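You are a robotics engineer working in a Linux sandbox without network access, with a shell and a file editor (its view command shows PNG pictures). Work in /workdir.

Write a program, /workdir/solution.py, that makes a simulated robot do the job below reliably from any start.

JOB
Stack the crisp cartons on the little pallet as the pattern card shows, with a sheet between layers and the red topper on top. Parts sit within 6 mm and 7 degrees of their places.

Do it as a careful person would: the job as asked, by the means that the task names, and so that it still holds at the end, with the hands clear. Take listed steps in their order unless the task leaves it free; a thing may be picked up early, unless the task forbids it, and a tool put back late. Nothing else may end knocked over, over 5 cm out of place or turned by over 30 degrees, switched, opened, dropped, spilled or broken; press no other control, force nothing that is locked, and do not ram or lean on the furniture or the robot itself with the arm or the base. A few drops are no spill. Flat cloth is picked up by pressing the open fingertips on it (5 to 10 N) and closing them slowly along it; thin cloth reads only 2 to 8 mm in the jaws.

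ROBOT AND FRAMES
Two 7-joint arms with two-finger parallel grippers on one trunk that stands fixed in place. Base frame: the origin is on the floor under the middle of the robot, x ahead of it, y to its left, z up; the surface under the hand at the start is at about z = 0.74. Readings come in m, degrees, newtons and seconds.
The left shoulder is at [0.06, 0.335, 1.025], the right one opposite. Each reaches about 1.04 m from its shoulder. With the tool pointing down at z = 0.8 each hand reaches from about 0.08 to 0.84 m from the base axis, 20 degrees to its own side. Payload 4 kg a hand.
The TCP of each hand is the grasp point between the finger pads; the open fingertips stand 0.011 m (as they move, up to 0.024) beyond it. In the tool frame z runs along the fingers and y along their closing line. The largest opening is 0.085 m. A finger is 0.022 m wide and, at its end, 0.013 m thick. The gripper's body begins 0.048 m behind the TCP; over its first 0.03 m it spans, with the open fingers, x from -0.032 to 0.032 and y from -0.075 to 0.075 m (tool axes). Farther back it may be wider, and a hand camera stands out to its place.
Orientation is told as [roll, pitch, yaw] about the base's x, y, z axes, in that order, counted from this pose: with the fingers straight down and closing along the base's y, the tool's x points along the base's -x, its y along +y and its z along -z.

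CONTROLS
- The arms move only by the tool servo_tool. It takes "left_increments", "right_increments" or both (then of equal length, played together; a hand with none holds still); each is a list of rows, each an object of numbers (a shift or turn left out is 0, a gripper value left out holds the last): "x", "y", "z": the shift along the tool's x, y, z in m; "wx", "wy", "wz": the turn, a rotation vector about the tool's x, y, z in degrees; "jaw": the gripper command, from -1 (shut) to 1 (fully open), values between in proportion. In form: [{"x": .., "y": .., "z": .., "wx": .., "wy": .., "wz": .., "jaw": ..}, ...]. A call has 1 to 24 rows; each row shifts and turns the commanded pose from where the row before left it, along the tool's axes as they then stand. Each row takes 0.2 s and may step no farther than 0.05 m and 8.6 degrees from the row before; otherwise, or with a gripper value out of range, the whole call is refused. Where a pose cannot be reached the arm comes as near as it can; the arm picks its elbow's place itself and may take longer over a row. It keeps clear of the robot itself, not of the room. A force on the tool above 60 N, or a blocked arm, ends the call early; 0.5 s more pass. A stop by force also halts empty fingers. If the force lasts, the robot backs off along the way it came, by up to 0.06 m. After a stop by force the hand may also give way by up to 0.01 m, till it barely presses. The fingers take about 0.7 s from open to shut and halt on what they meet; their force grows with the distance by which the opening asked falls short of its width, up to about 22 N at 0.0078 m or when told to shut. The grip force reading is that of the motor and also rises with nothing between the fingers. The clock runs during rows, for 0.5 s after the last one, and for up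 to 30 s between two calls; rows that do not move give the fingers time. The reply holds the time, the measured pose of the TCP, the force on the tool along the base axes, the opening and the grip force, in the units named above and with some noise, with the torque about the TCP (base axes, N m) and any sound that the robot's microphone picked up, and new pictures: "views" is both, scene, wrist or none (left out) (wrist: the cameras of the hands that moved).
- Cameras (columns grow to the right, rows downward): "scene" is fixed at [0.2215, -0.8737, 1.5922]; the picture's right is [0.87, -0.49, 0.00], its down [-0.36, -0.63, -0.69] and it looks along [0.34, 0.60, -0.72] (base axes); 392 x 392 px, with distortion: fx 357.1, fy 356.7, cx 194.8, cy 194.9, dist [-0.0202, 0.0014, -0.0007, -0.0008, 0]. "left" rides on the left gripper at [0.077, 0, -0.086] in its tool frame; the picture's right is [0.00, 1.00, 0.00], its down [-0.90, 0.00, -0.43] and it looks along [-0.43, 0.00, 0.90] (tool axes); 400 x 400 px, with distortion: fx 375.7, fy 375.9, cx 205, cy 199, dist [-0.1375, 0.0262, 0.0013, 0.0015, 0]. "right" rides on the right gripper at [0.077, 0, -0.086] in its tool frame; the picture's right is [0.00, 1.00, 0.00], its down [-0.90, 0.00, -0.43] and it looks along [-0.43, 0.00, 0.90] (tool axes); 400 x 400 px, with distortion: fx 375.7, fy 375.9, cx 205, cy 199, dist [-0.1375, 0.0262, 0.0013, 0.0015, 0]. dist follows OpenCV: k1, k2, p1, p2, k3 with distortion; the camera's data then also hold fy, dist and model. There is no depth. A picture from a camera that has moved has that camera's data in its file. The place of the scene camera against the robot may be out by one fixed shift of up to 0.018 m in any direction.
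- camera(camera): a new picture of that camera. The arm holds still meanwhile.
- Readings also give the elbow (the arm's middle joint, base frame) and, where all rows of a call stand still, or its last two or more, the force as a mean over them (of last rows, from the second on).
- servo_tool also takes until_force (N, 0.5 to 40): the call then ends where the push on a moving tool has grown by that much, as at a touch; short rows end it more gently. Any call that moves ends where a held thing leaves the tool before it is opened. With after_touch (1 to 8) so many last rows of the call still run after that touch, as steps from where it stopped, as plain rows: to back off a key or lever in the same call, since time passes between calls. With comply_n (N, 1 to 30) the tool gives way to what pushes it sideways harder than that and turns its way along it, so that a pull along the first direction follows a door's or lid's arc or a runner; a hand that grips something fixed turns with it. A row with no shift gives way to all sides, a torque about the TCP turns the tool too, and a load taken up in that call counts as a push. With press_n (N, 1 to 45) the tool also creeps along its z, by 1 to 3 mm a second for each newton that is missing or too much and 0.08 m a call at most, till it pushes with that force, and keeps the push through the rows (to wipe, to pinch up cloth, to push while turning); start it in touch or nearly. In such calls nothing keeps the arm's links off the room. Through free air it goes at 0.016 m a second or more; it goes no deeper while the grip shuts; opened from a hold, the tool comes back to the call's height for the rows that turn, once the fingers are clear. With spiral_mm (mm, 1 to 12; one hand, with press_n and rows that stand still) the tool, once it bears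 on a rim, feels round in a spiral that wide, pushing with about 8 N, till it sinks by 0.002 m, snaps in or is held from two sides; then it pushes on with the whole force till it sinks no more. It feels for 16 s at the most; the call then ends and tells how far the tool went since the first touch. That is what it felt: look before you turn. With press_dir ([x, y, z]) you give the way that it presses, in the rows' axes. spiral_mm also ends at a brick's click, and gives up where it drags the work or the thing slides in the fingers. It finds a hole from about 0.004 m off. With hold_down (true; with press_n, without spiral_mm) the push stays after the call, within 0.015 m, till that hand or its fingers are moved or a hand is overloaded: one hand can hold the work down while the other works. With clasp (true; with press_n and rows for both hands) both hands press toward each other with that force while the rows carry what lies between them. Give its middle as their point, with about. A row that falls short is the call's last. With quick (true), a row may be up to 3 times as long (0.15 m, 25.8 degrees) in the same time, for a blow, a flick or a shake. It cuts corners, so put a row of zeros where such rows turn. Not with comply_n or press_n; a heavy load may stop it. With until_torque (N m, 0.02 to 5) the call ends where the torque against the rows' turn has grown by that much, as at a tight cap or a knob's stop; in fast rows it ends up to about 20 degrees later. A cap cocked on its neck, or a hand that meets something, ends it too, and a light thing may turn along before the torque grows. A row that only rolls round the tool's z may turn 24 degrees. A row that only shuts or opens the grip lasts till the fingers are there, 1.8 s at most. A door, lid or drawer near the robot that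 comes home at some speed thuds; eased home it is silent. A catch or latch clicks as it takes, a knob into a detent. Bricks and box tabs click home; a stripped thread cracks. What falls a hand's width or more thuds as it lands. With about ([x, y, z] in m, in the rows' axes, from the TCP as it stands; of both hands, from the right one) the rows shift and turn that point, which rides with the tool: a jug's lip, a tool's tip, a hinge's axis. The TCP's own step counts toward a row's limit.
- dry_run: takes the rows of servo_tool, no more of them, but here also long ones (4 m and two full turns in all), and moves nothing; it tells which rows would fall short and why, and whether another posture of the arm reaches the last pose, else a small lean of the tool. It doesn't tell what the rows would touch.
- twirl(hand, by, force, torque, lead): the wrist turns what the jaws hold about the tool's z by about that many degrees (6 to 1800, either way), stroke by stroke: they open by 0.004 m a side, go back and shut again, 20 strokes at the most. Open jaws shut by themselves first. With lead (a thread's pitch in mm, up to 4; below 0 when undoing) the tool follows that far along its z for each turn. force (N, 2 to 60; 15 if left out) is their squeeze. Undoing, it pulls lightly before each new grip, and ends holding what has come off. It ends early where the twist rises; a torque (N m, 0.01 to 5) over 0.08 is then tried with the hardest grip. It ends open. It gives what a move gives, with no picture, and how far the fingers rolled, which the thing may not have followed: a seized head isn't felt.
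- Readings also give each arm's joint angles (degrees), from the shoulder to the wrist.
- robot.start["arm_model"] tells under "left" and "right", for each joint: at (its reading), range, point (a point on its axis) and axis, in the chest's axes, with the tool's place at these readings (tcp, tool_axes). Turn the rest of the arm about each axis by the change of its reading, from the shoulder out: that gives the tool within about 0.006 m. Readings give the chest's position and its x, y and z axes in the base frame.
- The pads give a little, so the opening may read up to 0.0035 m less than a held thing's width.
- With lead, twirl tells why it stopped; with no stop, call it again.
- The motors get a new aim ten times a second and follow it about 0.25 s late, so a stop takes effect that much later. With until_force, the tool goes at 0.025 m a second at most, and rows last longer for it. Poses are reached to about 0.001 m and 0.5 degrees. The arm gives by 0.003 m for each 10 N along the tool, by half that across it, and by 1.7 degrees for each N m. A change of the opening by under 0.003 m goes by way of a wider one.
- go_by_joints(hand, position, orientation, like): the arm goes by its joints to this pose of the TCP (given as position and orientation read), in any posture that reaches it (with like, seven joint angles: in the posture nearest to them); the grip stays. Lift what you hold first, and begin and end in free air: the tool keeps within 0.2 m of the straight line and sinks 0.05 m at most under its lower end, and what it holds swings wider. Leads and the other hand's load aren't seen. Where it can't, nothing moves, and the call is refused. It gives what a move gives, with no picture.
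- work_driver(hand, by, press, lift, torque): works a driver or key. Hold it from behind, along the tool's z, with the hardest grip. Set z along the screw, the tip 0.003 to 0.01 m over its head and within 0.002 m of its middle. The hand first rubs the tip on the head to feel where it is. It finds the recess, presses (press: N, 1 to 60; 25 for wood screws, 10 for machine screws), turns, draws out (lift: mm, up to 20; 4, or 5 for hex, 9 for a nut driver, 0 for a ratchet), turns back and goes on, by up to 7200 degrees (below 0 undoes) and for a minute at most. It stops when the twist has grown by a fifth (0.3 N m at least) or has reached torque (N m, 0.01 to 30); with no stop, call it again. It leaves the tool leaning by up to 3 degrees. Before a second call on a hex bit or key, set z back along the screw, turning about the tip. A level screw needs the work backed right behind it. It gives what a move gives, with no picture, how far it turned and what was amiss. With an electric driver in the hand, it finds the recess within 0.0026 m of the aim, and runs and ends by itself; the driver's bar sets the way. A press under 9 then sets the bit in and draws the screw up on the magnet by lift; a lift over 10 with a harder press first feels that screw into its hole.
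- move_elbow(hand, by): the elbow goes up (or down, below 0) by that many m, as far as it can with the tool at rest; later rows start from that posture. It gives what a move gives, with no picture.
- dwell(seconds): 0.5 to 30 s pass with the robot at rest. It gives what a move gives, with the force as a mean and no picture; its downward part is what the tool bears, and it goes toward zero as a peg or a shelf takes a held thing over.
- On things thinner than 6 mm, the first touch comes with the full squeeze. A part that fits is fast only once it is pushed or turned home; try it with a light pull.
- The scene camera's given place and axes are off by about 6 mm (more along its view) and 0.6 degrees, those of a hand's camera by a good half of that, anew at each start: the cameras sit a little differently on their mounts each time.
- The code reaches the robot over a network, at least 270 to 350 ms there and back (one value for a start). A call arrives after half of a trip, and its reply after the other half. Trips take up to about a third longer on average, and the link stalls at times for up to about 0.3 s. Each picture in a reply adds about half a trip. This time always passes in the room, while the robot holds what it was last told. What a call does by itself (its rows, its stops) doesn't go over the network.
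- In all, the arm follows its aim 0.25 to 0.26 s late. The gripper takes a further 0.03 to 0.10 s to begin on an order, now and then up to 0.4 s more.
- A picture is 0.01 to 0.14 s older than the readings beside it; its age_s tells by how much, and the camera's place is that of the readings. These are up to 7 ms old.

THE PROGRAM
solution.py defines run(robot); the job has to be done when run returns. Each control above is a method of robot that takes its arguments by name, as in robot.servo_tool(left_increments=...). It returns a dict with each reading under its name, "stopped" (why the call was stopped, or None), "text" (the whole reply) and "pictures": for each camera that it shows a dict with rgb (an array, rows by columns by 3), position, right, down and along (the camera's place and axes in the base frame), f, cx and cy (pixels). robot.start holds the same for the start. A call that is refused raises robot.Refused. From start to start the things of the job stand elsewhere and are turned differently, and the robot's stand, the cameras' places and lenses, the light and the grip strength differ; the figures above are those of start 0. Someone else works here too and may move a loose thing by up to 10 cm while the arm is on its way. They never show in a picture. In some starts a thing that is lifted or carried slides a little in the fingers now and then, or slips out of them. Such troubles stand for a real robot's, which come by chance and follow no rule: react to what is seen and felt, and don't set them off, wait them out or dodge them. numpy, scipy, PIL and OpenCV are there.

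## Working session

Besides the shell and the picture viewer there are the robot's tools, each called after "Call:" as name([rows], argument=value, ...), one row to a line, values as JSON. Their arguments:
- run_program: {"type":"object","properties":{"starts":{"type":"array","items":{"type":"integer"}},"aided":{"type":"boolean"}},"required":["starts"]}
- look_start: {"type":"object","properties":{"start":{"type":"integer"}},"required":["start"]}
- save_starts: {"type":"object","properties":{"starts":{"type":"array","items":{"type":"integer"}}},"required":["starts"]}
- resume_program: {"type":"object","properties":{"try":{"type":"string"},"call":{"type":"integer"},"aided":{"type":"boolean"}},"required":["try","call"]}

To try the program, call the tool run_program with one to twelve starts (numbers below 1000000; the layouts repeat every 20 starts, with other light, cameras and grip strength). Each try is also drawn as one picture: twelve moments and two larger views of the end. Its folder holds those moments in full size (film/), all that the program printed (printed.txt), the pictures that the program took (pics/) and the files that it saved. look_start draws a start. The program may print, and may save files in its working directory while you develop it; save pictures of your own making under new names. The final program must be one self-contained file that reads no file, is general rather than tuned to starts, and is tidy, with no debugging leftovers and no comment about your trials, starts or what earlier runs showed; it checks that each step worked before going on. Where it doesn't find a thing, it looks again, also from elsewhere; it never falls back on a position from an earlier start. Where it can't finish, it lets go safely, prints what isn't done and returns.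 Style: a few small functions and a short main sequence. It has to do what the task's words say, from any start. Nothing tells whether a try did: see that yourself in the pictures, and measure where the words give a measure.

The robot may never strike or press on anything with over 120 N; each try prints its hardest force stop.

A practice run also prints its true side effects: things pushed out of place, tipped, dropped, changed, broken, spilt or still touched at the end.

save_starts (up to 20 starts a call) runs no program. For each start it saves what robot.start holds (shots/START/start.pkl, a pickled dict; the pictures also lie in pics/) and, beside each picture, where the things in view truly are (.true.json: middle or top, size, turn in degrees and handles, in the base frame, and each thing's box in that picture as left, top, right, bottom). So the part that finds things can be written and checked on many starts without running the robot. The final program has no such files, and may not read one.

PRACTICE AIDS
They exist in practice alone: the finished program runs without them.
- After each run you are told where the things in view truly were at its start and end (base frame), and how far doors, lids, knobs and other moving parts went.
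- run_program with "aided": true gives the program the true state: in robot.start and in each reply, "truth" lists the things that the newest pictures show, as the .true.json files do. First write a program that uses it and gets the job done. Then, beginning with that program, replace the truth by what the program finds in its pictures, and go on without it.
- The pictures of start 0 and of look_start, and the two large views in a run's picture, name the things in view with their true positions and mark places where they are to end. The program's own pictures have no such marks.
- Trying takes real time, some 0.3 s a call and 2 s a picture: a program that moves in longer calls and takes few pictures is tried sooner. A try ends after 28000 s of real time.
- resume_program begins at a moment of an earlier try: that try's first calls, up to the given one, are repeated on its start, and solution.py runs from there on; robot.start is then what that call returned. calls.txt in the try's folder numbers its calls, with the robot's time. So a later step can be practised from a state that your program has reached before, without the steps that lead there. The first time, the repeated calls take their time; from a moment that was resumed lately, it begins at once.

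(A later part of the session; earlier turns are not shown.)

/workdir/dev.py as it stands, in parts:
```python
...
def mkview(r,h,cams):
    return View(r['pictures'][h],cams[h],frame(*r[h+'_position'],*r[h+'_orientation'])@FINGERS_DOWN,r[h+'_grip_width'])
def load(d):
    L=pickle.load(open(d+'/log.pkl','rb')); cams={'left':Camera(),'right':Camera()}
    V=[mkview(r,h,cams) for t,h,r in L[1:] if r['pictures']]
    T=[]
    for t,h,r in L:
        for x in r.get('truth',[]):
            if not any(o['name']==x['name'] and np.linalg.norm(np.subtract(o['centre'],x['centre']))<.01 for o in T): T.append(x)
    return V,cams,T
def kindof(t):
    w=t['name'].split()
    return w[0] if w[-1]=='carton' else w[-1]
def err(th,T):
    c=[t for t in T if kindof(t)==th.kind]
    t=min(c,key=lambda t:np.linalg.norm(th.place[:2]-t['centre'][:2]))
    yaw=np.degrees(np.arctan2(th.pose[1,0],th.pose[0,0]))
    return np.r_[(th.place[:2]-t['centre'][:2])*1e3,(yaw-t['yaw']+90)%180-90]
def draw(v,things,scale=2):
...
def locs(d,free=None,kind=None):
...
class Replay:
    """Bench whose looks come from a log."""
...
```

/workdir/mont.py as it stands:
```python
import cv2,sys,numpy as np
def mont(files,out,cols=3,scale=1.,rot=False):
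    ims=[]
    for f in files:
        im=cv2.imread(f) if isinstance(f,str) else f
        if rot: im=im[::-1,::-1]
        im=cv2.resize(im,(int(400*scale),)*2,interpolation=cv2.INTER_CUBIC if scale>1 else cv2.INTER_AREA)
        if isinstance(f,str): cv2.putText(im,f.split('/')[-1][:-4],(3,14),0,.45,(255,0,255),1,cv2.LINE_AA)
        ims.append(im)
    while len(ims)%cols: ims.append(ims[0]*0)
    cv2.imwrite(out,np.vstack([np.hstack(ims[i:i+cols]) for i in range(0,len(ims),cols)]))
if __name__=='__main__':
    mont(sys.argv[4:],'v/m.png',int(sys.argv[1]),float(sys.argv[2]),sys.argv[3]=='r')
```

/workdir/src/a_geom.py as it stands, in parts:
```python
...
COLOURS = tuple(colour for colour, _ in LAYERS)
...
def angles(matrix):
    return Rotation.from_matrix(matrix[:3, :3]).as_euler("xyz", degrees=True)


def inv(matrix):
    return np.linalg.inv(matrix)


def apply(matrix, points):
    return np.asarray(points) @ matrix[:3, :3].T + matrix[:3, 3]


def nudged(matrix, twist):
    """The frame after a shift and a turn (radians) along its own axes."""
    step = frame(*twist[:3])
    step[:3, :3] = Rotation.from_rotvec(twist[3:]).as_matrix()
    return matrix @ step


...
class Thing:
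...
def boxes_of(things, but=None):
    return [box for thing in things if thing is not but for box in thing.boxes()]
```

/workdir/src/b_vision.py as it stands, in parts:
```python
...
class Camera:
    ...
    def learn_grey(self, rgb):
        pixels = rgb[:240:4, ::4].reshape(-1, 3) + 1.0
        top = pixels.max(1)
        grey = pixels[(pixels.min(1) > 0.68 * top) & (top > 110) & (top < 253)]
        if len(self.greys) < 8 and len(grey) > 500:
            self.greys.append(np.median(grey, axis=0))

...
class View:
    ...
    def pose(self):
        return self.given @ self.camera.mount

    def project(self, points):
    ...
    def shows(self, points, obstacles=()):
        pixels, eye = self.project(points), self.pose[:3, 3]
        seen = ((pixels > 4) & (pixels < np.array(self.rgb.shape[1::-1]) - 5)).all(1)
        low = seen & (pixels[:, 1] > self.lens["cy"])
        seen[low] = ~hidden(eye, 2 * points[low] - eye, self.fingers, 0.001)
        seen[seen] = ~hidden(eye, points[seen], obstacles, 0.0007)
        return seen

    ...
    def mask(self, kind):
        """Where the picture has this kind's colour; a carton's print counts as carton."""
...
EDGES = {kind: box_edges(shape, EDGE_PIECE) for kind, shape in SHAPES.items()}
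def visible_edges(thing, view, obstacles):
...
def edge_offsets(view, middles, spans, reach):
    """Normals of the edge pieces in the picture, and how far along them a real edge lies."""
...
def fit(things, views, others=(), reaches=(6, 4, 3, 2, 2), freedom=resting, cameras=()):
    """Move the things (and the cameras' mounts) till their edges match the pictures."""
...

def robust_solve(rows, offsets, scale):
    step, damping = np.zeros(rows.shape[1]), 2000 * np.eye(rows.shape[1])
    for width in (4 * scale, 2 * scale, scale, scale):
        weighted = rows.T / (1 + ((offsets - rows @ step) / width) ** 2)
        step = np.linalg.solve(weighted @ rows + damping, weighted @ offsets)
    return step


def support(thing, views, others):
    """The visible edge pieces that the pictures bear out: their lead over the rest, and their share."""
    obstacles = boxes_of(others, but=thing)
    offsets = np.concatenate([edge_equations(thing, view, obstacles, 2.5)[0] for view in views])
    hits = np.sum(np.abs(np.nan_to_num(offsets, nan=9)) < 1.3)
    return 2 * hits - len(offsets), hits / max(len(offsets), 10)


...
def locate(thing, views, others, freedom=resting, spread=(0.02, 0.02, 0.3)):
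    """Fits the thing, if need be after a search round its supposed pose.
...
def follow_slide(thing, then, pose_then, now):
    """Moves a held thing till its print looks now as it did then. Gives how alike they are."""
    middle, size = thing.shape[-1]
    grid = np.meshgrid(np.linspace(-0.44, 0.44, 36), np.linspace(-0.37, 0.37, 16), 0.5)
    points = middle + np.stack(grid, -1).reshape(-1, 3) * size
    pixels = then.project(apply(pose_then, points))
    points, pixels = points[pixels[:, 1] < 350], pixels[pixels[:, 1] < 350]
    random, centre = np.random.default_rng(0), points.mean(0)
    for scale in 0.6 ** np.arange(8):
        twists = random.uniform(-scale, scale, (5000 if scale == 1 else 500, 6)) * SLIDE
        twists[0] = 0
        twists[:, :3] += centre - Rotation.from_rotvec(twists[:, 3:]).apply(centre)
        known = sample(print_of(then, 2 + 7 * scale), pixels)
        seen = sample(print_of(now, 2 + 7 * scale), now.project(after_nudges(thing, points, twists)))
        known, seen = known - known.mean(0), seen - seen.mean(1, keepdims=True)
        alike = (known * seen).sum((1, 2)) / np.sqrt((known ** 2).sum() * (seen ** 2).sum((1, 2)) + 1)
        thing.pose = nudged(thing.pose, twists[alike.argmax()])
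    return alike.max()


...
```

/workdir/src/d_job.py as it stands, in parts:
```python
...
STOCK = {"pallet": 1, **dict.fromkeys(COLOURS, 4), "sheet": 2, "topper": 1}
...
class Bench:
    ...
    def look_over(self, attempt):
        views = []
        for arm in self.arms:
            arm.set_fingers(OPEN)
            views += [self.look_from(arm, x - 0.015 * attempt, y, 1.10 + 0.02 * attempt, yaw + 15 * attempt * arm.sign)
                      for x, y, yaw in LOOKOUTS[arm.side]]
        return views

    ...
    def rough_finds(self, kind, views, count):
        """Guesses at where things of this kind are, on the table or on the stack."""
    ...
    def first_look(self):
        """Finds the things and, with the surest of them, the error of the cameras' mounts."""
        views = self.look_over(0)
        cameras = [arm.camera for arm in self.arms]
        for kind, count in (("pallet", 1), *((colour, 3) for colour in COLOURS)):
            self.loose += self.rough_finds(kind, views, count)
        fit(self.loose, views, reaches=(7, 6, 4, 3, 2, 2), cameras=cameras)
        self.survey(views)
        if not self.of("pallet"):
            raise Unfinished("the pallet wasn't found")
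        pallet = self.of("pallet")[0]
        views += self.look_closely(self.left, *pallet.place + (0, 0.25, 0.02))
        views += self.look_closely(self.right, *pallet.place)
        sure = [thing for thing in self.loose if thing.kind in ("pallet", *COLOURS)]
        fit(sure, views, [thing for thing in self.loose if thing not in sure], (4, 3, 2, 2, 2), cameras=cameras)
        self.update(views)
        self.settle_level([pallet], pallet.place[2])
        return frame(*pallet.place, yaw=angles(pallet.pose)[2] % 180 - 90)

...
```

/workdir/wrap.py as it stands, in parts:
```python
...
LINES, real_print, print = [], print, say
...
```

```bash
cd /workdir && python3 - <<'EOF'
def sub(f,a,b):
    s=open(f).read(); assert s.count(a)==1,(f,a,s.count(a)); open(f,'w').write(s.replace(a,b))
V='src/b_vision.py'; J='src/d_job.py'
sub(V,"(pixels.min(1) > 0.68 * top) & (top > 110) & (top < 253)","(pixels.min(1) > 0.5 * top) & (top > 110) & (top < 254)")
sub(V,'''def robust_solve(''','''def aim(camera, cartons, views):
    """Turns the camera's mount till the cartons' outlines fall on their colours."""
    scores, reach = 0, 18
    for view, colour in itertools.product(views, COLOURS):
        model = np.zeros_like(view.mask(colour))
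        for points in (apply(thing.pose, EDGES[colour][0]) for thing in cartons if thing.kind == colour):
            if view.camera is camera and view.shows(points).any():
                cv2.fillConvexPoly(model, cv2.convexHull(np.int32(view.project(points) + 0.5)), 1)
        scores += cv2.matchTemplate(view.mask(colour), model[reach:-reach, reach:-reach], cv2.TM_CCORR)
    down, right = np.subtract(np.unravel_index(scores.argmax(), scores.shape), reach) / views[0].lens["f"]
    camera.mount = nudged(camera.mount, (0, 0, 0, down, -right, 0))


def robust_solve(''')
sub(J,'''        for kind, count in (("pallet", 1), *((colour, 3) for colour in COLOURS)):
            self.loose += self.rough_finds(kind, views, count)
        fit(self.loose, views, reaches=(7, 6, 4, 3, 2, 2), cameras=cameras)
''','''        cartons = [find for colour in COLOURS for find in self.rough_finds(colour, views, 4)]
        for camera in cameras:
            aim(camera, cartons, views)
        for kind in ("pallet", *COLOURS):
            self.loose += self.rough_finds(kind, views, STOCK[kind])
        fit(self.loose, views, reaches=(6, 5, 4, 3, 2, 2), cameras=cameras)
''')
EOF
cat > t14.py <<'EOF'
from dev import *
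import multiprocessing as mp, os
cv2.setNumThreads(1)
np.set_printoptions(precision=1,suppress=True,linewidth=200)
def one(a):
    d,seed=a; rg=np.random.default_rng(seed)
    R=Replay(d); b=R.bench; views=b.look_over(0); cameras=[a.camera for a in b.arms]
    P={c:nudged(np.eye(4),rg.normal(0,1,6)*[.004,.004,.004,.008,.008,.008]*SC) for c in cameras}
    for v in views: v.given=v.given@P[v.camera]
    b.look_over=lambda a:views
    class Stop(Exception): pass
    def survey(v): raise Stop
    b.survey=survey; t=time.time()
    try: b.first_look()
    except Stop: pass
    sh=np.array([support(t,views,b.loose)[1] for t in b.loose]); e=np.array([np.abs(err(t,R.T)[:2]).max() for t in b.loose])
    return d[5:],len(sh),'low',np.sort(sh)[:3]*10,'err',np.sort(e)[-3:],*[np.r_[(P[c]@c.mount)[:3,3]*1e3,angles(P[c]@c.mount)] for c in cameras],round(time.time()-t)
SC=float(sys.argv[1])
D=[d for d in sorted(glob.glob('runs/009*8')+glob.glob('runs/01[01]*')) if '242' not in d and '010_start205' not in d]
with mp.Pool(2) as p:
    for r in p.imap(one,[(d,i) for i,d in enumerate(D)]): print(*r,flush=True)
EOF
OMP_NUM_THREADS=1 OPENBLAS_NUM_THREADS=1 python3 t14.py 1
```

```text
009_start8 13 low [9.4 9.5 9.5] err [1.5 1.6 1.9] [ 1.4 -7.1 -8.4  0.   0.  -0.1] [-0.9  0.2 -4.2 -0.2  0.  -0.3] 14
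010_start0 13 low [9.  9.4 9.4] err [1.  1.2 1.3] [ 0.7  2.9 -2.1  0.4  0.4 -0.2] [ 2.   5.1  0.7  0.2  0.2 -0.2] 14
010_start210 13 low [4.1 6.1 6.4] err [  2.8   3.4 227.4] [-6.9  3.7 -4.3  0.6  0.8 -0. ] [-2.7 -2.  -3.4 -0.   0.2  0.2] 14
010_start3 13 low [5.3 5.6 5.7] err [4.8 5.3 6.6] [ 3.2 -1.9 -6.3 -0.2 -0.  -0.2] [-3.3 -4.8  0.7 -0.1  0.3  0.2] 14
011_start205 13 low [9.  9.1 9.1] err [0.9 1.  1.2] [ 1.1 -2.7 -2.8 -0.1  0.1 -0.2] [-0.7 -0.3  1.   0.2 -0.1  0.2] 15
011_start221 13 low [9.3 9.3 9.3] err [1.7 1.9 1.9] [-1.3 -0.7 -6.2  0.1  0.1 -0.2] [ 0.5 -0.5  0.6 -0.   0.1  0.1] 14
011_start264 13 low [9.2 9.3 9.5] err [1.6 1.7 1.9] [ 2.8  2.7 -0.1 -0.1 -0.2  0.5] [-0.8  3.6 -8.4  0.3 -0.3 -0.1] 14
011_start286 13 low [9.2 9.3 9.3] err [1.1 1.2 1.3] [-0.7  1.4 -0.1 -0.1 -0.  -0.1] [-0.1  0.   4.  -0.1 -0.2 -0. ] 14
011_start307 13 low [2.  9.  9.3] err [  1.    1.  383.3] [ 1.4  0.1 -4.6  0.5 -0.1  0.1] [ 3.1 -0.2  0.3 -0.4  0.1  0.2] 15
011_start329 13 low [8.9 9.1 9.1] err [1.6 1.6 1.7] [ 1.5  3.4 -3.6  0.4  0.2 -0.2] [-0.8  4.  -2.  -0.2 -0.  -0.1] 15
011_start351 13 low [9.2 9.2 9.5] err [1.3 1.5 1.7] [-0.3  2.8 -2.7  0.4 -0.2  0.4] [-0.2  1.5 -0.8 -0.6  0.1 -0.1] 15
011_start372 13 low [8.8 9.3 9.4] err [1.1 1.1 1.2] [ 1.4  7.8 -1.6 -0.3 -0.2 -0.5] [-3.  -1.1  1.  -0.3  0.2  0.2] 15
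011_start394 13 low [3.7 8.8 9. ] err [  1.1   1.3 239.8] [ 1.8  2.4  0.1 -0.3 -0.3 -0.3] [ 1.4  4.2 -3.6  0.4 -0.2 -0.2] 14
011_start416 13 low [4.3 5.3 5.3] err [11.4 11.7 12.6] [16.8 -8.8  2.4  0.5 -1.6 -0.2] [-0.5  0.3 -0.   0.  -0.1  0.4] 15
011_start438 13 low [8.8 9.2 9.5] err [1.9 2.  2.1] [-0.6  2.   4.9  0.3 -0.2 -0.6] [ 2.2 -2.8 -9.7  0.1  0.1 -0.2] 14
```

```bash
cd /workdir && python3 - <<'EOF'
def sub(f,a,b):
    s=open(f).read(); assert s.count(a)==1,(f,a,s.count(a)); open(f,'w').write(s.replace(a,b))
J='src/d_job.py'
sub(J,'''        cartons = [find for colour in COLOURS for find in self.rough_finds(colour, views, 4)]
        for camera in cameras:
            aim(camera, cartons, views)
        for kind in ("pallet", *COLOURS):
            self.loose += self.rough_finds(kind, views, STOCK[kind])
        fit(self.loose, views, reaches=(6, 5, 4, 3, 2, 2), cameras=cameras)
''','''        for _ in range(3):
            cartons = [find for colour in COLOURS for find in self.rough_finds(colour, views, 4)]
            for camera in cameras:
                aim(camera, cartons, views)
        self.loose = cartons
        fit(cartons, views, reaches=(6, 6, 5, 5, 4, 4, 3, 2, 2), cameras=cameras)
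''')
EOF
OMP_NUM_THREADS=1 OPENBLAS_NUM_THREADS=1 python3 t14.py 1
```

```text
009_start8 12 low [9.4 9.5 9.5] err [1.6 1.7 1.9] [ 1.6 -7.7 -8.4 -0.   0.  -0.1] [-0.4  0.3 -4.2 -0.2 -0.  -0.2] 19
010_start0 12 low [9.2 9.4 9.4] err [1.  1.2 1.3] [ 0.3  3.  -1.9  0.4  0.4 -0.2] [ 2.   4.9  0.6  0.1  0.2 -0.2] 19
010_start210 12 low [5.  9.5 9.5] err [  1.5   1.8 227.6] [-3.   1.5 -0.6  0.3  0.   0.3] [-2.2 -1.8 -3.5  0.   0.1  0.2] 19
010_start3 12 low [9.  9.3 9.4] err [1.2 1.2 1.4] [ 0.2  3.9 -4.6  0.   0.3 -0.2] [ 1.7 -2.5  2.8 -0.2 -0.1  0.4] 19
011_start205 12 low [9.1 9.1 9.1] err [1.  1.1 1.4] [ 1.4 -1.8 -3.3 -0.   0.  -0.2] [-0.6 -0.   1.2  0.3 -0.1  0.2] 19
011_start221 12 low [9.3 9.3 9.3] err [1.7 1.9 1.9] [-2.   0.1 -6.4  0.2  0.2 -0.2] [ 0.6 -0.7  0.6 -0.1  0.1  0. ] 19
011_start264 12 low [9.3 9.3 9.4] err [1.8 1.8 1.9] [ 3.3  3.8 -0.6  0.  -0.3  0.5] [-0.9  3.6 -8.1  0.3 -0.3 -0.1] 20
011_start286 12 low [9.3 9.4 9.4] err [1.2 1.2 1.3] [-0.9  2.1 -0.5 -0.1 -0.  -0.1] [-0.3  0.1  4.1 -0.1 -0.2 -0.1] 20
011_start307 12 low [9.  9.3 9.3] err [0.9 1.  1.1] [ 1.4  0.3 -4.7  0.6 -0.1  0.1] [ 3.1 -0.2  0.3 -0.4  0.1  0.2] 20
011_start329 12 low [8.9 9.1 9.2] err [1.5 1.5 1.6] [ 2.   1.8 -3.2  0.2  0.2 -0.1] [-0.2  4.2 -2.1 -0.2 -0.1 -0.1] 20
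011_start351 12 low [9.1 9.2 9.5] err [1.3 1.5 1.7] [-0.3  2.7 -2.5  0.3 -0.2  0.4] [-0.   1.3 -0.8 -0.6  0.  -0.1] 20
011_start372 12 low [9.  9.3 9.4] err [1.2 1.3 1.5] [ 0.9  6.2 -0.8 -0.4 -0.2 -0.5] [-2.2 -1.1  0.5 -0.3  0.1  0.3] 19
011_start394 12 low [3.5 9.  9.1] err [  1.4   1.4 241.1] [ 1.6  3.6 -0.4 -0.2 -0.3 -0.2] [ 0.8  4.4 -3.4  0.5 -0.1 -0.2] 20
011_start416 12 low [5.  5.4 5.6] err [4.4 4.5 4.5] [ 6.  -6.6 -0.8 -0.3 -0.4 -0.1] [-0.3 -0.1 -0.2 -0.  -0.1  0.3] 20
011_start438 12 low [8.9 9.2 9.3] err [1.9 1.9 2. ] [-1.1  1.3  5.1  0.3 -0.1 -0.6] [ 3.3 -3.  -9.9  0.1 -0.  -0.1] 20
```

```bash
cd /workdir && python3 - <<'EOF'
def sub(f,a,b):
    s=open(f).read(); assert s.count(a)==1,(f,a,s.count(a)); open(f,'w').write(s.replace(a,b))
V='src/b_vision.py'
sub(V,'''    points, pixels = points[pixels[:, 1] < 350], pixels[pixels[:, 1] < 350]
''','''    shown = np.maximum(pixels, now.project(apply(thing.pose, points)))[:, 1] < 350
    points, pixels = points[shown], pixels[shown]
''')
EOF
cat > t15.py <<'EOF'
from dev import *
np.set_printoptions(precision=1,suppress=True,linewidth=200)
A=[]
for d in sorted(glob.glob('runs/011*'))[::2]+['runs/011_start264','runs/011_start329']:
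    L=pickle.load(open(d+'/log.pkl','rb')); pics={n:r for n,name,k,r in L if r and r.get('pictures')}
    for n,k,V in locs(d,'resting'):
        if len(V)!=1 or k['kind'] not in COLOURS: continue
        m=min([x for x in pics if x>n],default=None)
        if m is None: continue
        r=pics[m]; h=V[0].side
        if h not in r['pictures'] or r[h+'_grip_width']>.053: continue
        now=mkview(r,h,{h:V[0].camera}); th=Thing(k['kind'],k['after'])
        al=follow_slide(th,V[0],k['after'],now); e=inv(k['after'])@th.pose
        t=min([t for t in r['truth'] if kindof(t)==th.kind],key=lambda t:np.linalg.norm(th.place-t['centre']))
        ex=[apply(inv(p),t['centre'])*1e3 for p in (k['after'],th.pose)]
        A.append([al,*e[:3,3]*1e3,*angles(e),*ex[0],*ex[1]])
        if al<.9 or abs(e[0,3])>.004: print(d,n,round(al,2),np.array(A[-1][1:]))
A=np.array(A); A=A[A[:,0]>.7]; print(len(A)); print(np.percentile(A[:,0],[0,10,50])*100); print(A.mean(0)); print(A.std(0)); print(np.abs(A).max(0))
EOF
python3 t15.py
```

```text
runs/011_start205 38 0.87 [ 3.5  0.5 -1.5 -0.  -2.2 -0.  -1.4  0.8  0.  -4.8  0.3  1.7]
runs/011_start205 65 0.82 [-3.6  0.  -1.4  0.   1.8 -0.   0.8 -0.4  0.   4.4 -0.5  1.5]
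runs/011_start205 86 0.91 [ 4.5  1.9 -2.   0.  -2.5 -0.   0.9  1.1  0.  -3.4 -0.8  2.2]
runs/011_start205 126 0.87 [ 2.5  2.1 -0.6  0.  -1.2  0.   0.6  1.2  0.  -1.9 -0.9  0.6]
runs/011_start205 148 0.87 [-2.9  1.3 -1.4 -0.   2.6  0.   1.3  0.8  0.   4.1 -0.5  1.6]
runs/011_start205 212 0.88 [-3.9  0.6 -1.7  0.   2.9  0.   0.9  0.5  0.   4.7 -0.1  2. ]
runs/011_start205 232 0.9 [ 4.5  0.4 -2.1 -0.  -2.3  0.   1.  -0.2  0.  -3.4 -0.6  2.2]
runs/011_start205 283 0.89 [ 1.8  1.4 -0.7  0.  -0.8  0.  -0.9  0.2  0.  -2.7 -1.1  0.8]
runs/011_start205 306 0.81 [-3.1  1.2 -1.5  0.   2.5  0.   1.1  1.3  0.   4.1  0.1  1.6]
runs/011_start205 369 0.89 [ 6.5  0.4 -1.5 -0.  -1.3 -0.   1.2 -0.8  0.  -5.3 -1.2  1.7]
runs/011_start205 391 0.88 [ 2.6  0.8 -1.1 -0.  -1.5  0.   0.3  0.3  0.  -2.3 -0.5  1.2]
runs/011_start205 414 0.77 [-3.6  0.7 -1.7 -0.   2.6  0.   1.1 -0.1  0.   4.6 -0.9  1.9]
runs/011_start205 438 0.84 [-3.2 -0.  -1.7 -0.   2.7  0.   0.4 -0.1  0.   3.5 -0.1  1.9]
runs/011_start242 113 0.87 [ 1.4 -0.5 -1.   0.  -0.5  0.   0.8  0.1  0.  -0.6  0.7  1. ]
runs/011_start286 37 0.87 [-2.7  0.1 -1.2  0.   1.5  0.   0.  -0.7  0.   2.7 -0.9  1.3]
runs/011_start286 77 0.9 [-1.9  0.6 -0.6 -0.   1.1 -0.   0.4 -0.3  0.   2.4 -0.9  0.7]
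runs/011_start286 99 0.86 [-1.9  0.5 -1.2 -0.   1.5 -0.   0.7  0.5  0.   2.6 -0.   1.2]
runs/011_start286 163 0.88 [-2.   0.3 -1.1 -0.   2.   0.   0.8 -0.3  0.   2.8 -0.6  1.2]
runs/011_start286 181 0.89 [ 2.3  1.2 -1.   0.  -1.2 -0.  -0.8  0.3  0.  -3.1 -0.9  1.1]
runs/011_start286 205 0.88 [ 2.1 -1.7 -1.   0.  -1.4 -0.  -0.5 -0.3  0.  -2.6  1.4  1.1]
runs/011_start286 230 0.83 [-2.3  1.2 -1.2  0.   1.7  0.  -0.1  0.4  0.   2.2 -0.8  1.2]
runs/011_start286 291 0.85 [-2.3  0.9 -1.2 -0.   1.5 -0.   0.7  0.1  0.   3.  -0.8  1.3]
runs/011_start286 315 0.67 [-3.1 -0.6 -1.9  0.   1.8  0.   0.3 -0.8  0.   3.4 -0.2  2. ]
runs/011_start286 336 0.89 [ 0.4  1.2 -0.8 -0.  -0.6  0.  -2.   0.   0.  -2.4 -1.2  0.8]
runs/011_start286 359 0.25 [-29.    0.4 -11.    0.   43.7   0.   -1.1   0.3   0.   12.5  -0.1  27.2]
runs/011_start329 38 0.88 [ 1.4  0.1 -0.9 -0.  -1.  -0.   0.2 -0.5  0.  -1.2 -0.6  1. ]
runs/011_start329 61 0.87 [-1.7 -0.9 -1.1  0.   0.9  0.   0.7  0.3  0.   2.4  1.1  1.1]
runs/011_start329 86 0.86 [-2.3  1.4 -0.9 -0.   1.7 -0.   0.5 -0.1  0.   2.8 -1.5  0.9]
runs/011_start329 107 0.89 [ 1.6  0.  -0.9  0.  -1.5  0.  -0.1 -1.3  0.  -1.7 -1.3  0.9]
runs/011_start329 176 0.87 [ 2.  -1.1 -0.8 -0.  -1.  -0.  -0.5 -0.1  0.  -2.5  1.   0.9]
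runs/011_start329 200 0.84 [ 1.7  1.3 -0.7 -0.  -0.9  0.  -1.9  0.3  0.  -3.6 -1.   0.7]
runs/011_start329 227 0.87 [ 2.2 -0.1 -0.9 -0.  -1.4 -0.  -0.4 -1.3  0.  -2.6 -1.2  1. ]
runs/011_start329 250 0.85 [ 1.2  0.9 -0.6  0.  -1.1 -0.  -0.2 -0.2  0.  -1.4 -1.1  0.6]
runs/011_start329 305 0.88 [ 2.8  1.4 -1.1 -0.  -1.2  0.  -1.  -0.1  0.  -3.9 -1.5  1.2]
runs/011_start329 325 0.88 [ 1.7  1.6 -1.3 -0.  -0.3  0.  -0.9  0.2 -0.  -2.6 -1.4  1.4]
runs/011_start329 365 0.85 [ 1.   1.7 -0.8  0.  -0.8 -0.  -0.5  1.5 -0.  -1.5 -0.1  0.9]
runs/011_start329 425 0.85 [ 1.6 -0.7 -0.6 -0.  -0.7  0.  -0.5 -0.5  0.  -2.1  0.2  0.6]
runs/011_start329 454 0.87 [ 1.8  1.4 -1.1  0.  -1.   0.  -0.1 -0.   0.  -1.9 -1.4  1.2]
runs/011_start329 481 0.87 [ 1.9 -0.5 -0.7  0.  -0.7  0.  -0.1  0.4  0.  -2.   0.9  0.7]
runs/011_start329 500 0.57 [-3.1 -1.2 -1.4  0.   2.1  0.  -0.2  0.7  0.   2.9  1.9  1.5]
runs/011_start372 90 0.88 [ 1.1  1.6 -1.   0.  -0.5 -0.   1.4  0.4  0.   0.2 -1.2  1. ]
runs/011_start372 144 0.82 [-2.1 -0.9 -1.3  0.   1.4 -0.   1.2  1.1  0.   3.3  1.9  1.4]
runs/011_start372 164 0.88 [ 1.9  0.4 -0.8  0.  -1.3 -0.   0.8  0.5  0.  -1.1  0.2  0.8]
runs/011_start372 184 0.85 [ 1.5  1.1 -0.6  0.  -0.9  0.   0.9  0.4  0.  -0.5 -0.8  0.6]
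runs/011_start416 37 0.89 [ 1.3 -1.4 -0.7 -0.  -0.8  0.   0.5 -0.6  0.  -0.8  0.8  0.8]
runs/011_start416 63 0.89 [ 1.2  2.1 -0.5  0.  -0.6 -0.  -0.4  0.7  0.  -1.6 -1.4  0.5]
runs/011_start416 85 0.78 [-2.   1.1 -0.8  0.   1.2  0.   0.   0.1  0.   2.  -0.9  0.9]
runs/011_start416 113 0.85 [-1.5 -0.5 -0.4 -0.   1.6  0.   1.7 -0.5  0.   3.2  0.   0.5]
runs/011_start416 189 0.87 [-2.5 -0.3 -0.5  0.   1.6  0.   1.4 -0.5  0.   3.9 -0.2  0.6]
runs/011_start416 213 0.9 [ 1.3  1.1 -0.3  0.  -1.  -0.   1.1  0.8  0.  -0.2 -0.3  0.3]
runs/011_start416 241 0.89 [ 0.9  2.7 -0.7 -0.  -0.8 -0.  -1.4  1.8  0.  -2.4 -0.9  0.7]
runs/011_start416 294 0.85 [-1.7 -0.1 -1.2 -0.   1.5  0.   2.2 -0.1 -0.   3.8 -0.   1.3]
runs/011_start416 362 0.88 [ 1.7 -0.5 -0.3 -0.  -0.7 -0.   0.6 -0.3  0.  -1.1  0.1  0.3]
runs/011_start416 385 0.89 [ 0.5  1.1 -0.8 -0.  -0.5 -0.  -0.6 -0.4  0.  -1.1 -1.5  0.8]
runs/011_start416 425 0.6 [-3.7  0.  -1.4 -0.   2.9  0.   1.4  0.8  0.   5.1  0.7  1.7]
runs/011_start416 449 0.88 [ 1.4  0.3 -0.3  0.  -0.5 -0.   0.7  0.4  0.  -0.7  0.1  0.3]
runs/011_start416 472 0.79 [-1.5 -1.  -0.7  0.   1.7 -0.   1.6 -1.7  0.   3.2 -0.7  0.8]
runs/011_start264 38 0.88 [ 2.8  0.9 -1.7  0.  -2.2 -0.  -1.6  1.9  0.  -4.3  1.   1.9]
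runs/011_start264 65 0.8 [-3.8  0.2 -2.   0.   2.8 -0.   0.9 -1.3  0.   4.6 -1.4  2.2]
runs/011_start264 88 0.37 [48.1  2.1  7.4 -0.   4.8 -0.  61.9  2.2  0.  14.4  0.  -6.2]
runs/011_start264 127 0.87 [ 3.1  1.6 -1.3  0.  -2.  -0.   0.2  0.3  0.  -2.8 -1.3  1.4]
runs/011_start264 149 0.83 [-1.   3.8 -0.5  0.   0.8 -0.   1.2  1.2  0.   2.2 -2.7  0.5]
runs/011_start264 174 0.77 [ 1.4 -0.2 -0.4 -0.  -1.4  0.  -1.5  1.   0.  -2.9  1.2  0.4]
runs/011_start264 237 0.86 [-4.2  1.4 -2.   0.   3.3  0.   0.9  0.   0.   5.  -1.3  2.3]
runs/011_start264 259 0.9 [ 3.   1.6 -1.6  0.  -2.1 -0.   0.9  0.8  0.  -2.1 -0.8  1.7]
runs/011_start264 307 0.88 [ 4.  -0.9 -2.6  0.  -3.   0.  -0.8 -0.4  0.  -4.7  0.5  2.8]
runs/011_start264 328 0.83 [-4.2  0.7 -2.7 -0.   3.7  0.   0.6 -0.1  0.   4.6 -0.8  3. ]
runs/011_start264 390 0.9 [ 4.7  0.2 -1.2  0.  -1.  -0.   1.5 -0.3  0.  -3.3 -0.5  1.3]
runs/011_start264 414 0.88 [ 4.5  0.3 -1.8 -0.  -3.  -0.   1.   0.1  0.  -3.4 -0.2  2. ]
runs/011_start264 464 0.84 [-4.1  1.3 -2.1  0.   3.3 -0.   0.8  0.   0.   4.8 -1.3  2.3]
runs/011_start264 488 0.52 [-5.1  0.2 -2.3 -0.   4.5 -0.  -0.2 -1.3  0.   4.7 -1.5  2.7]
runs/011_start329 38 0.88 [ 1.4  0.1 -0.9 -0.  -1.  -0.   0.2 -0.5  0.  -1.2 -0.6  1. ]
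runs/011_start329 61 0.87 [-1.7 -0.9 -1.1  0.   0.9  0.   0.7  0.3  0.   2.4  1.1  1.1]
runs/011_start329 86 0.86 [-2.3  1.4 -0.9 -0.   1.7 -0.   0.5 -0.1  0.   2.8 -1.5  0.9]
runs/011_start329 107 0.89 [ 1.6  0.  -0.9  0.  -1.5  0.  -0.1 -1.3  0.  -1.7 -1.3  0.9]
runs/011_start329 176 0.87 [ 2.  -1.1 -0.8 -0.  -1.  -0.  -0.5 -0.1  0.  -2.5  1.   0.9]
runs/011_start329 200 0.84 [ 1.7  1.3 -0.7 -0.  -0.9  0.  -1.9  0.3  0.  -3.6 -1.   0.7]
runs/011_start329 227 0.87 [ 2.2 -0.1 -0.9 -0.  -1.4 -0.  -0.4 -1.3  0.  -2.6 -1.2  1. ]
runs/011_start329 250 0.85 [ 1.2  0.9 -0.6  0.  -1.1 -0.  -0.2 -0.2  0.  -1.4 -1.1  0.6]
runs/011_start329 305 0.88 [ 2.8  1.4 -1.1 -0.  -1.2  0.  -1.  -0.1  0.  -3.9 -1.5  1.2]
runs/011_start329 325 0.88 [ 1.7  1.6 -1.3 -0.  -0.3  0.  -0.9  0.2 -0.  -2.6 -1.4  1.4]
runs/011_start329 365 0.85 [ 1.   1.7 -0.8  0.  -0.8 -0.  -0.5  1.5 -0.  -1.5 -0.1  0.9]
runs/011_start329 425 0.85 [ 1.6 -0.7 -0.6 -0.  -0.7  0.  -0.5 -0.5  0.  -2.1  0.2  0.6]
runs/011_start329 454 0.87 [ 1.8  1.4 -1.1  0.  -1.   0.  -0.1 -0.   0.  -1.9 -1.4  1.2]
runs/011_start329 481 0.87 [ 1.9 -0.5 -0.7  0.  -0.7  0.  -0.1  0.4  0.  -2.   0.9  0.7]
runs/011_start329 500 0.57 [-3.1 -1.2 -1.4  0.   2.1  0.  -0.2  0.7  0.   2.9  1.9  1.5]
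83
[76.6 82.5 87.2]
[ 0.9  0.6  0.6 -1.1  0.  -0.1 -0.   0.1  0.1  0.  -0.4 -0.5  1.2]
[0.  2.5 1.  0.5 0.  1.6 0.  0.9 0.7 0.  2.9 0.9 0.6]
[0.9 6.5 3.8 2.7 0.  3.7 0.  2.2 1.9 0.  5.3 2.7 3. ]
```

```bash
cd /workdir && cat > t15.py <<'EOF'
from dev import *
np.set_printoptions(precision=1,suppress=True,linewidth=200)
A=[];ims=[]
for d in sorted(glob.glob('runs/01[01]*')):
    L=pickle.load(open(d+'/log.pkl','rb')); pics={n:r for n,name,k,r in L if r and r.get('pictures')}
    for n,k,V in locs(d,'resting'):
        if len(V)!=1 or k['kind']=='sheet': continue
        m=min([x for x in pics if x>n],default=None)
        if m is None: continue
        r=pics[m]; h=V[0].side
        if h not in r['pictures'] or r[h+'_grip_width']>.053: continue
        now=mkview(r,h,{h:V[0].camera}); th=Thing(k['kind'],k['after'])
        al=locate(th,[now],[],gripped,(0.04,0.002,0.006,0.03)); e=inv(k['after'])@th.pose
        A.append([al,*e[:3,3]*1e3,*angles(e)])
        if al<.75 or abs(e[0,3])>.004 or abs(e[2,3])>.008: print(d,n,k['kind'],round(al,2),np.array(A[-1][1:])); ims.append(draw(now,[th],1))
A=np.array(A); print(len(A)); print(np.percentile(A[:,0],[0,10,50])*100); print(A.mean(0)); print(A.std(0))
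mont(ims[:8],'v/m.png',4,0.9)
EOF
python3 t15.py
```

```text
runs/011_start205 369 blue 0.82 [ 4.2  0.4 -2.4  0.   0.2 -0. ]
runs/011_start264 88 orange 0.38 [-33.2   1.3  -7.5  -0.    1.7  -0. ]
runs/011_start264 174 orange 0.71 [-1.2 -0.9  0.5  0.   0.4  0. ]
runs/011_start286 428 topper 0.39 [ 2.9 -1.5 -5.6 -0.  -1.7 -0. ]
runs/011_start329 283 green 0.67 [27.7 -0.7  6.5 -0.   1.7 -0. ]
runs/011_start329 325 green 0.57 [27.9  0.8  6.5 -0.   0.7 -0. ]
runs/011_start351 143 orange 0.68 [-7.6  2.3  5.  -0.   2.3 -0. ]
173
[ 38.5  90.3 100. ]
[ 1.   0.3  0.4 -2.6 -0.  -0.   0. ]
[0.1 4.1 0.9 1.8 0.  0.5 0. ]
```

View /workdir/v/m.png

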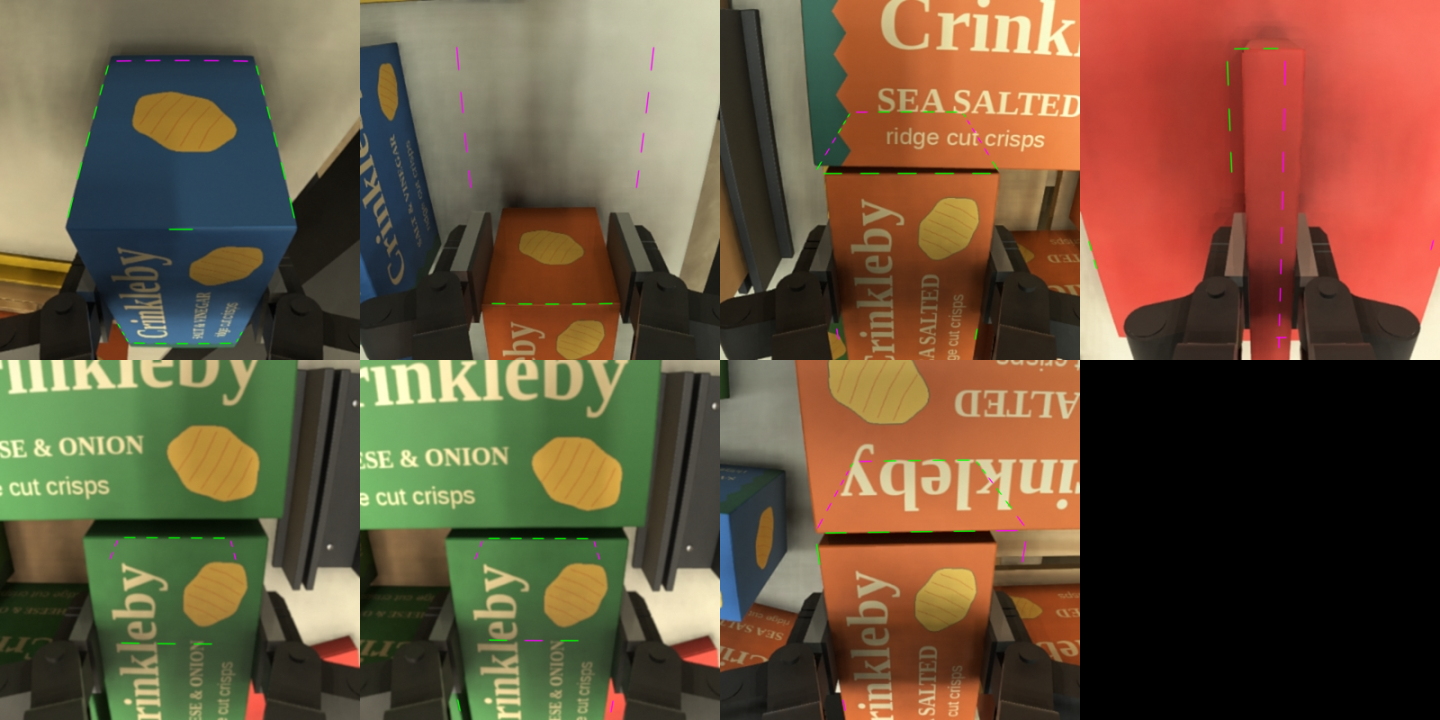

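```bash
cd /workdir && python3 - <<'EOF'
from dev import *
ims=[]
for d,ns in (('205',[255]),('264',[280,435,511]),('394',[238,414]),('351',[256]),('372',[210])):
    for n,k,V in locs('runs/011_start'+d,'resting'):
        if n in ns and k['share']<.735:
            th=Thing(k['kind'],k['after']); O=[Thing(*o) for o in k['others']]
            v=V[0]; im=cv2.resize(v.lens['rgb'][...,::-1],None,fx=1,fy=1)
            m,s=visible_edges(th,v,boxes_of(O)); z=max(1,.25/np.linalg.norm(v.pose[:3,3]-th.place)); nn,o=edge_offsets(v,m,s,round(5*z)/2)
            for a,b,oo in zip(v.project(m-.25*s),v.project(m+.25*s),o/z):
                cv2.line(im,*[tuple(np.int32(q*16)) for q in (a,b)],(0,255,0) if abs(oo)<1.3 else (0,0,255) if np.isnan(oo) else (255,0,255),1,cv2.LINE_AA,4)
            ims.append(im)
mont(ims[:8],'v/m.png',4,1)
EOF
```

```text
(no output)
```

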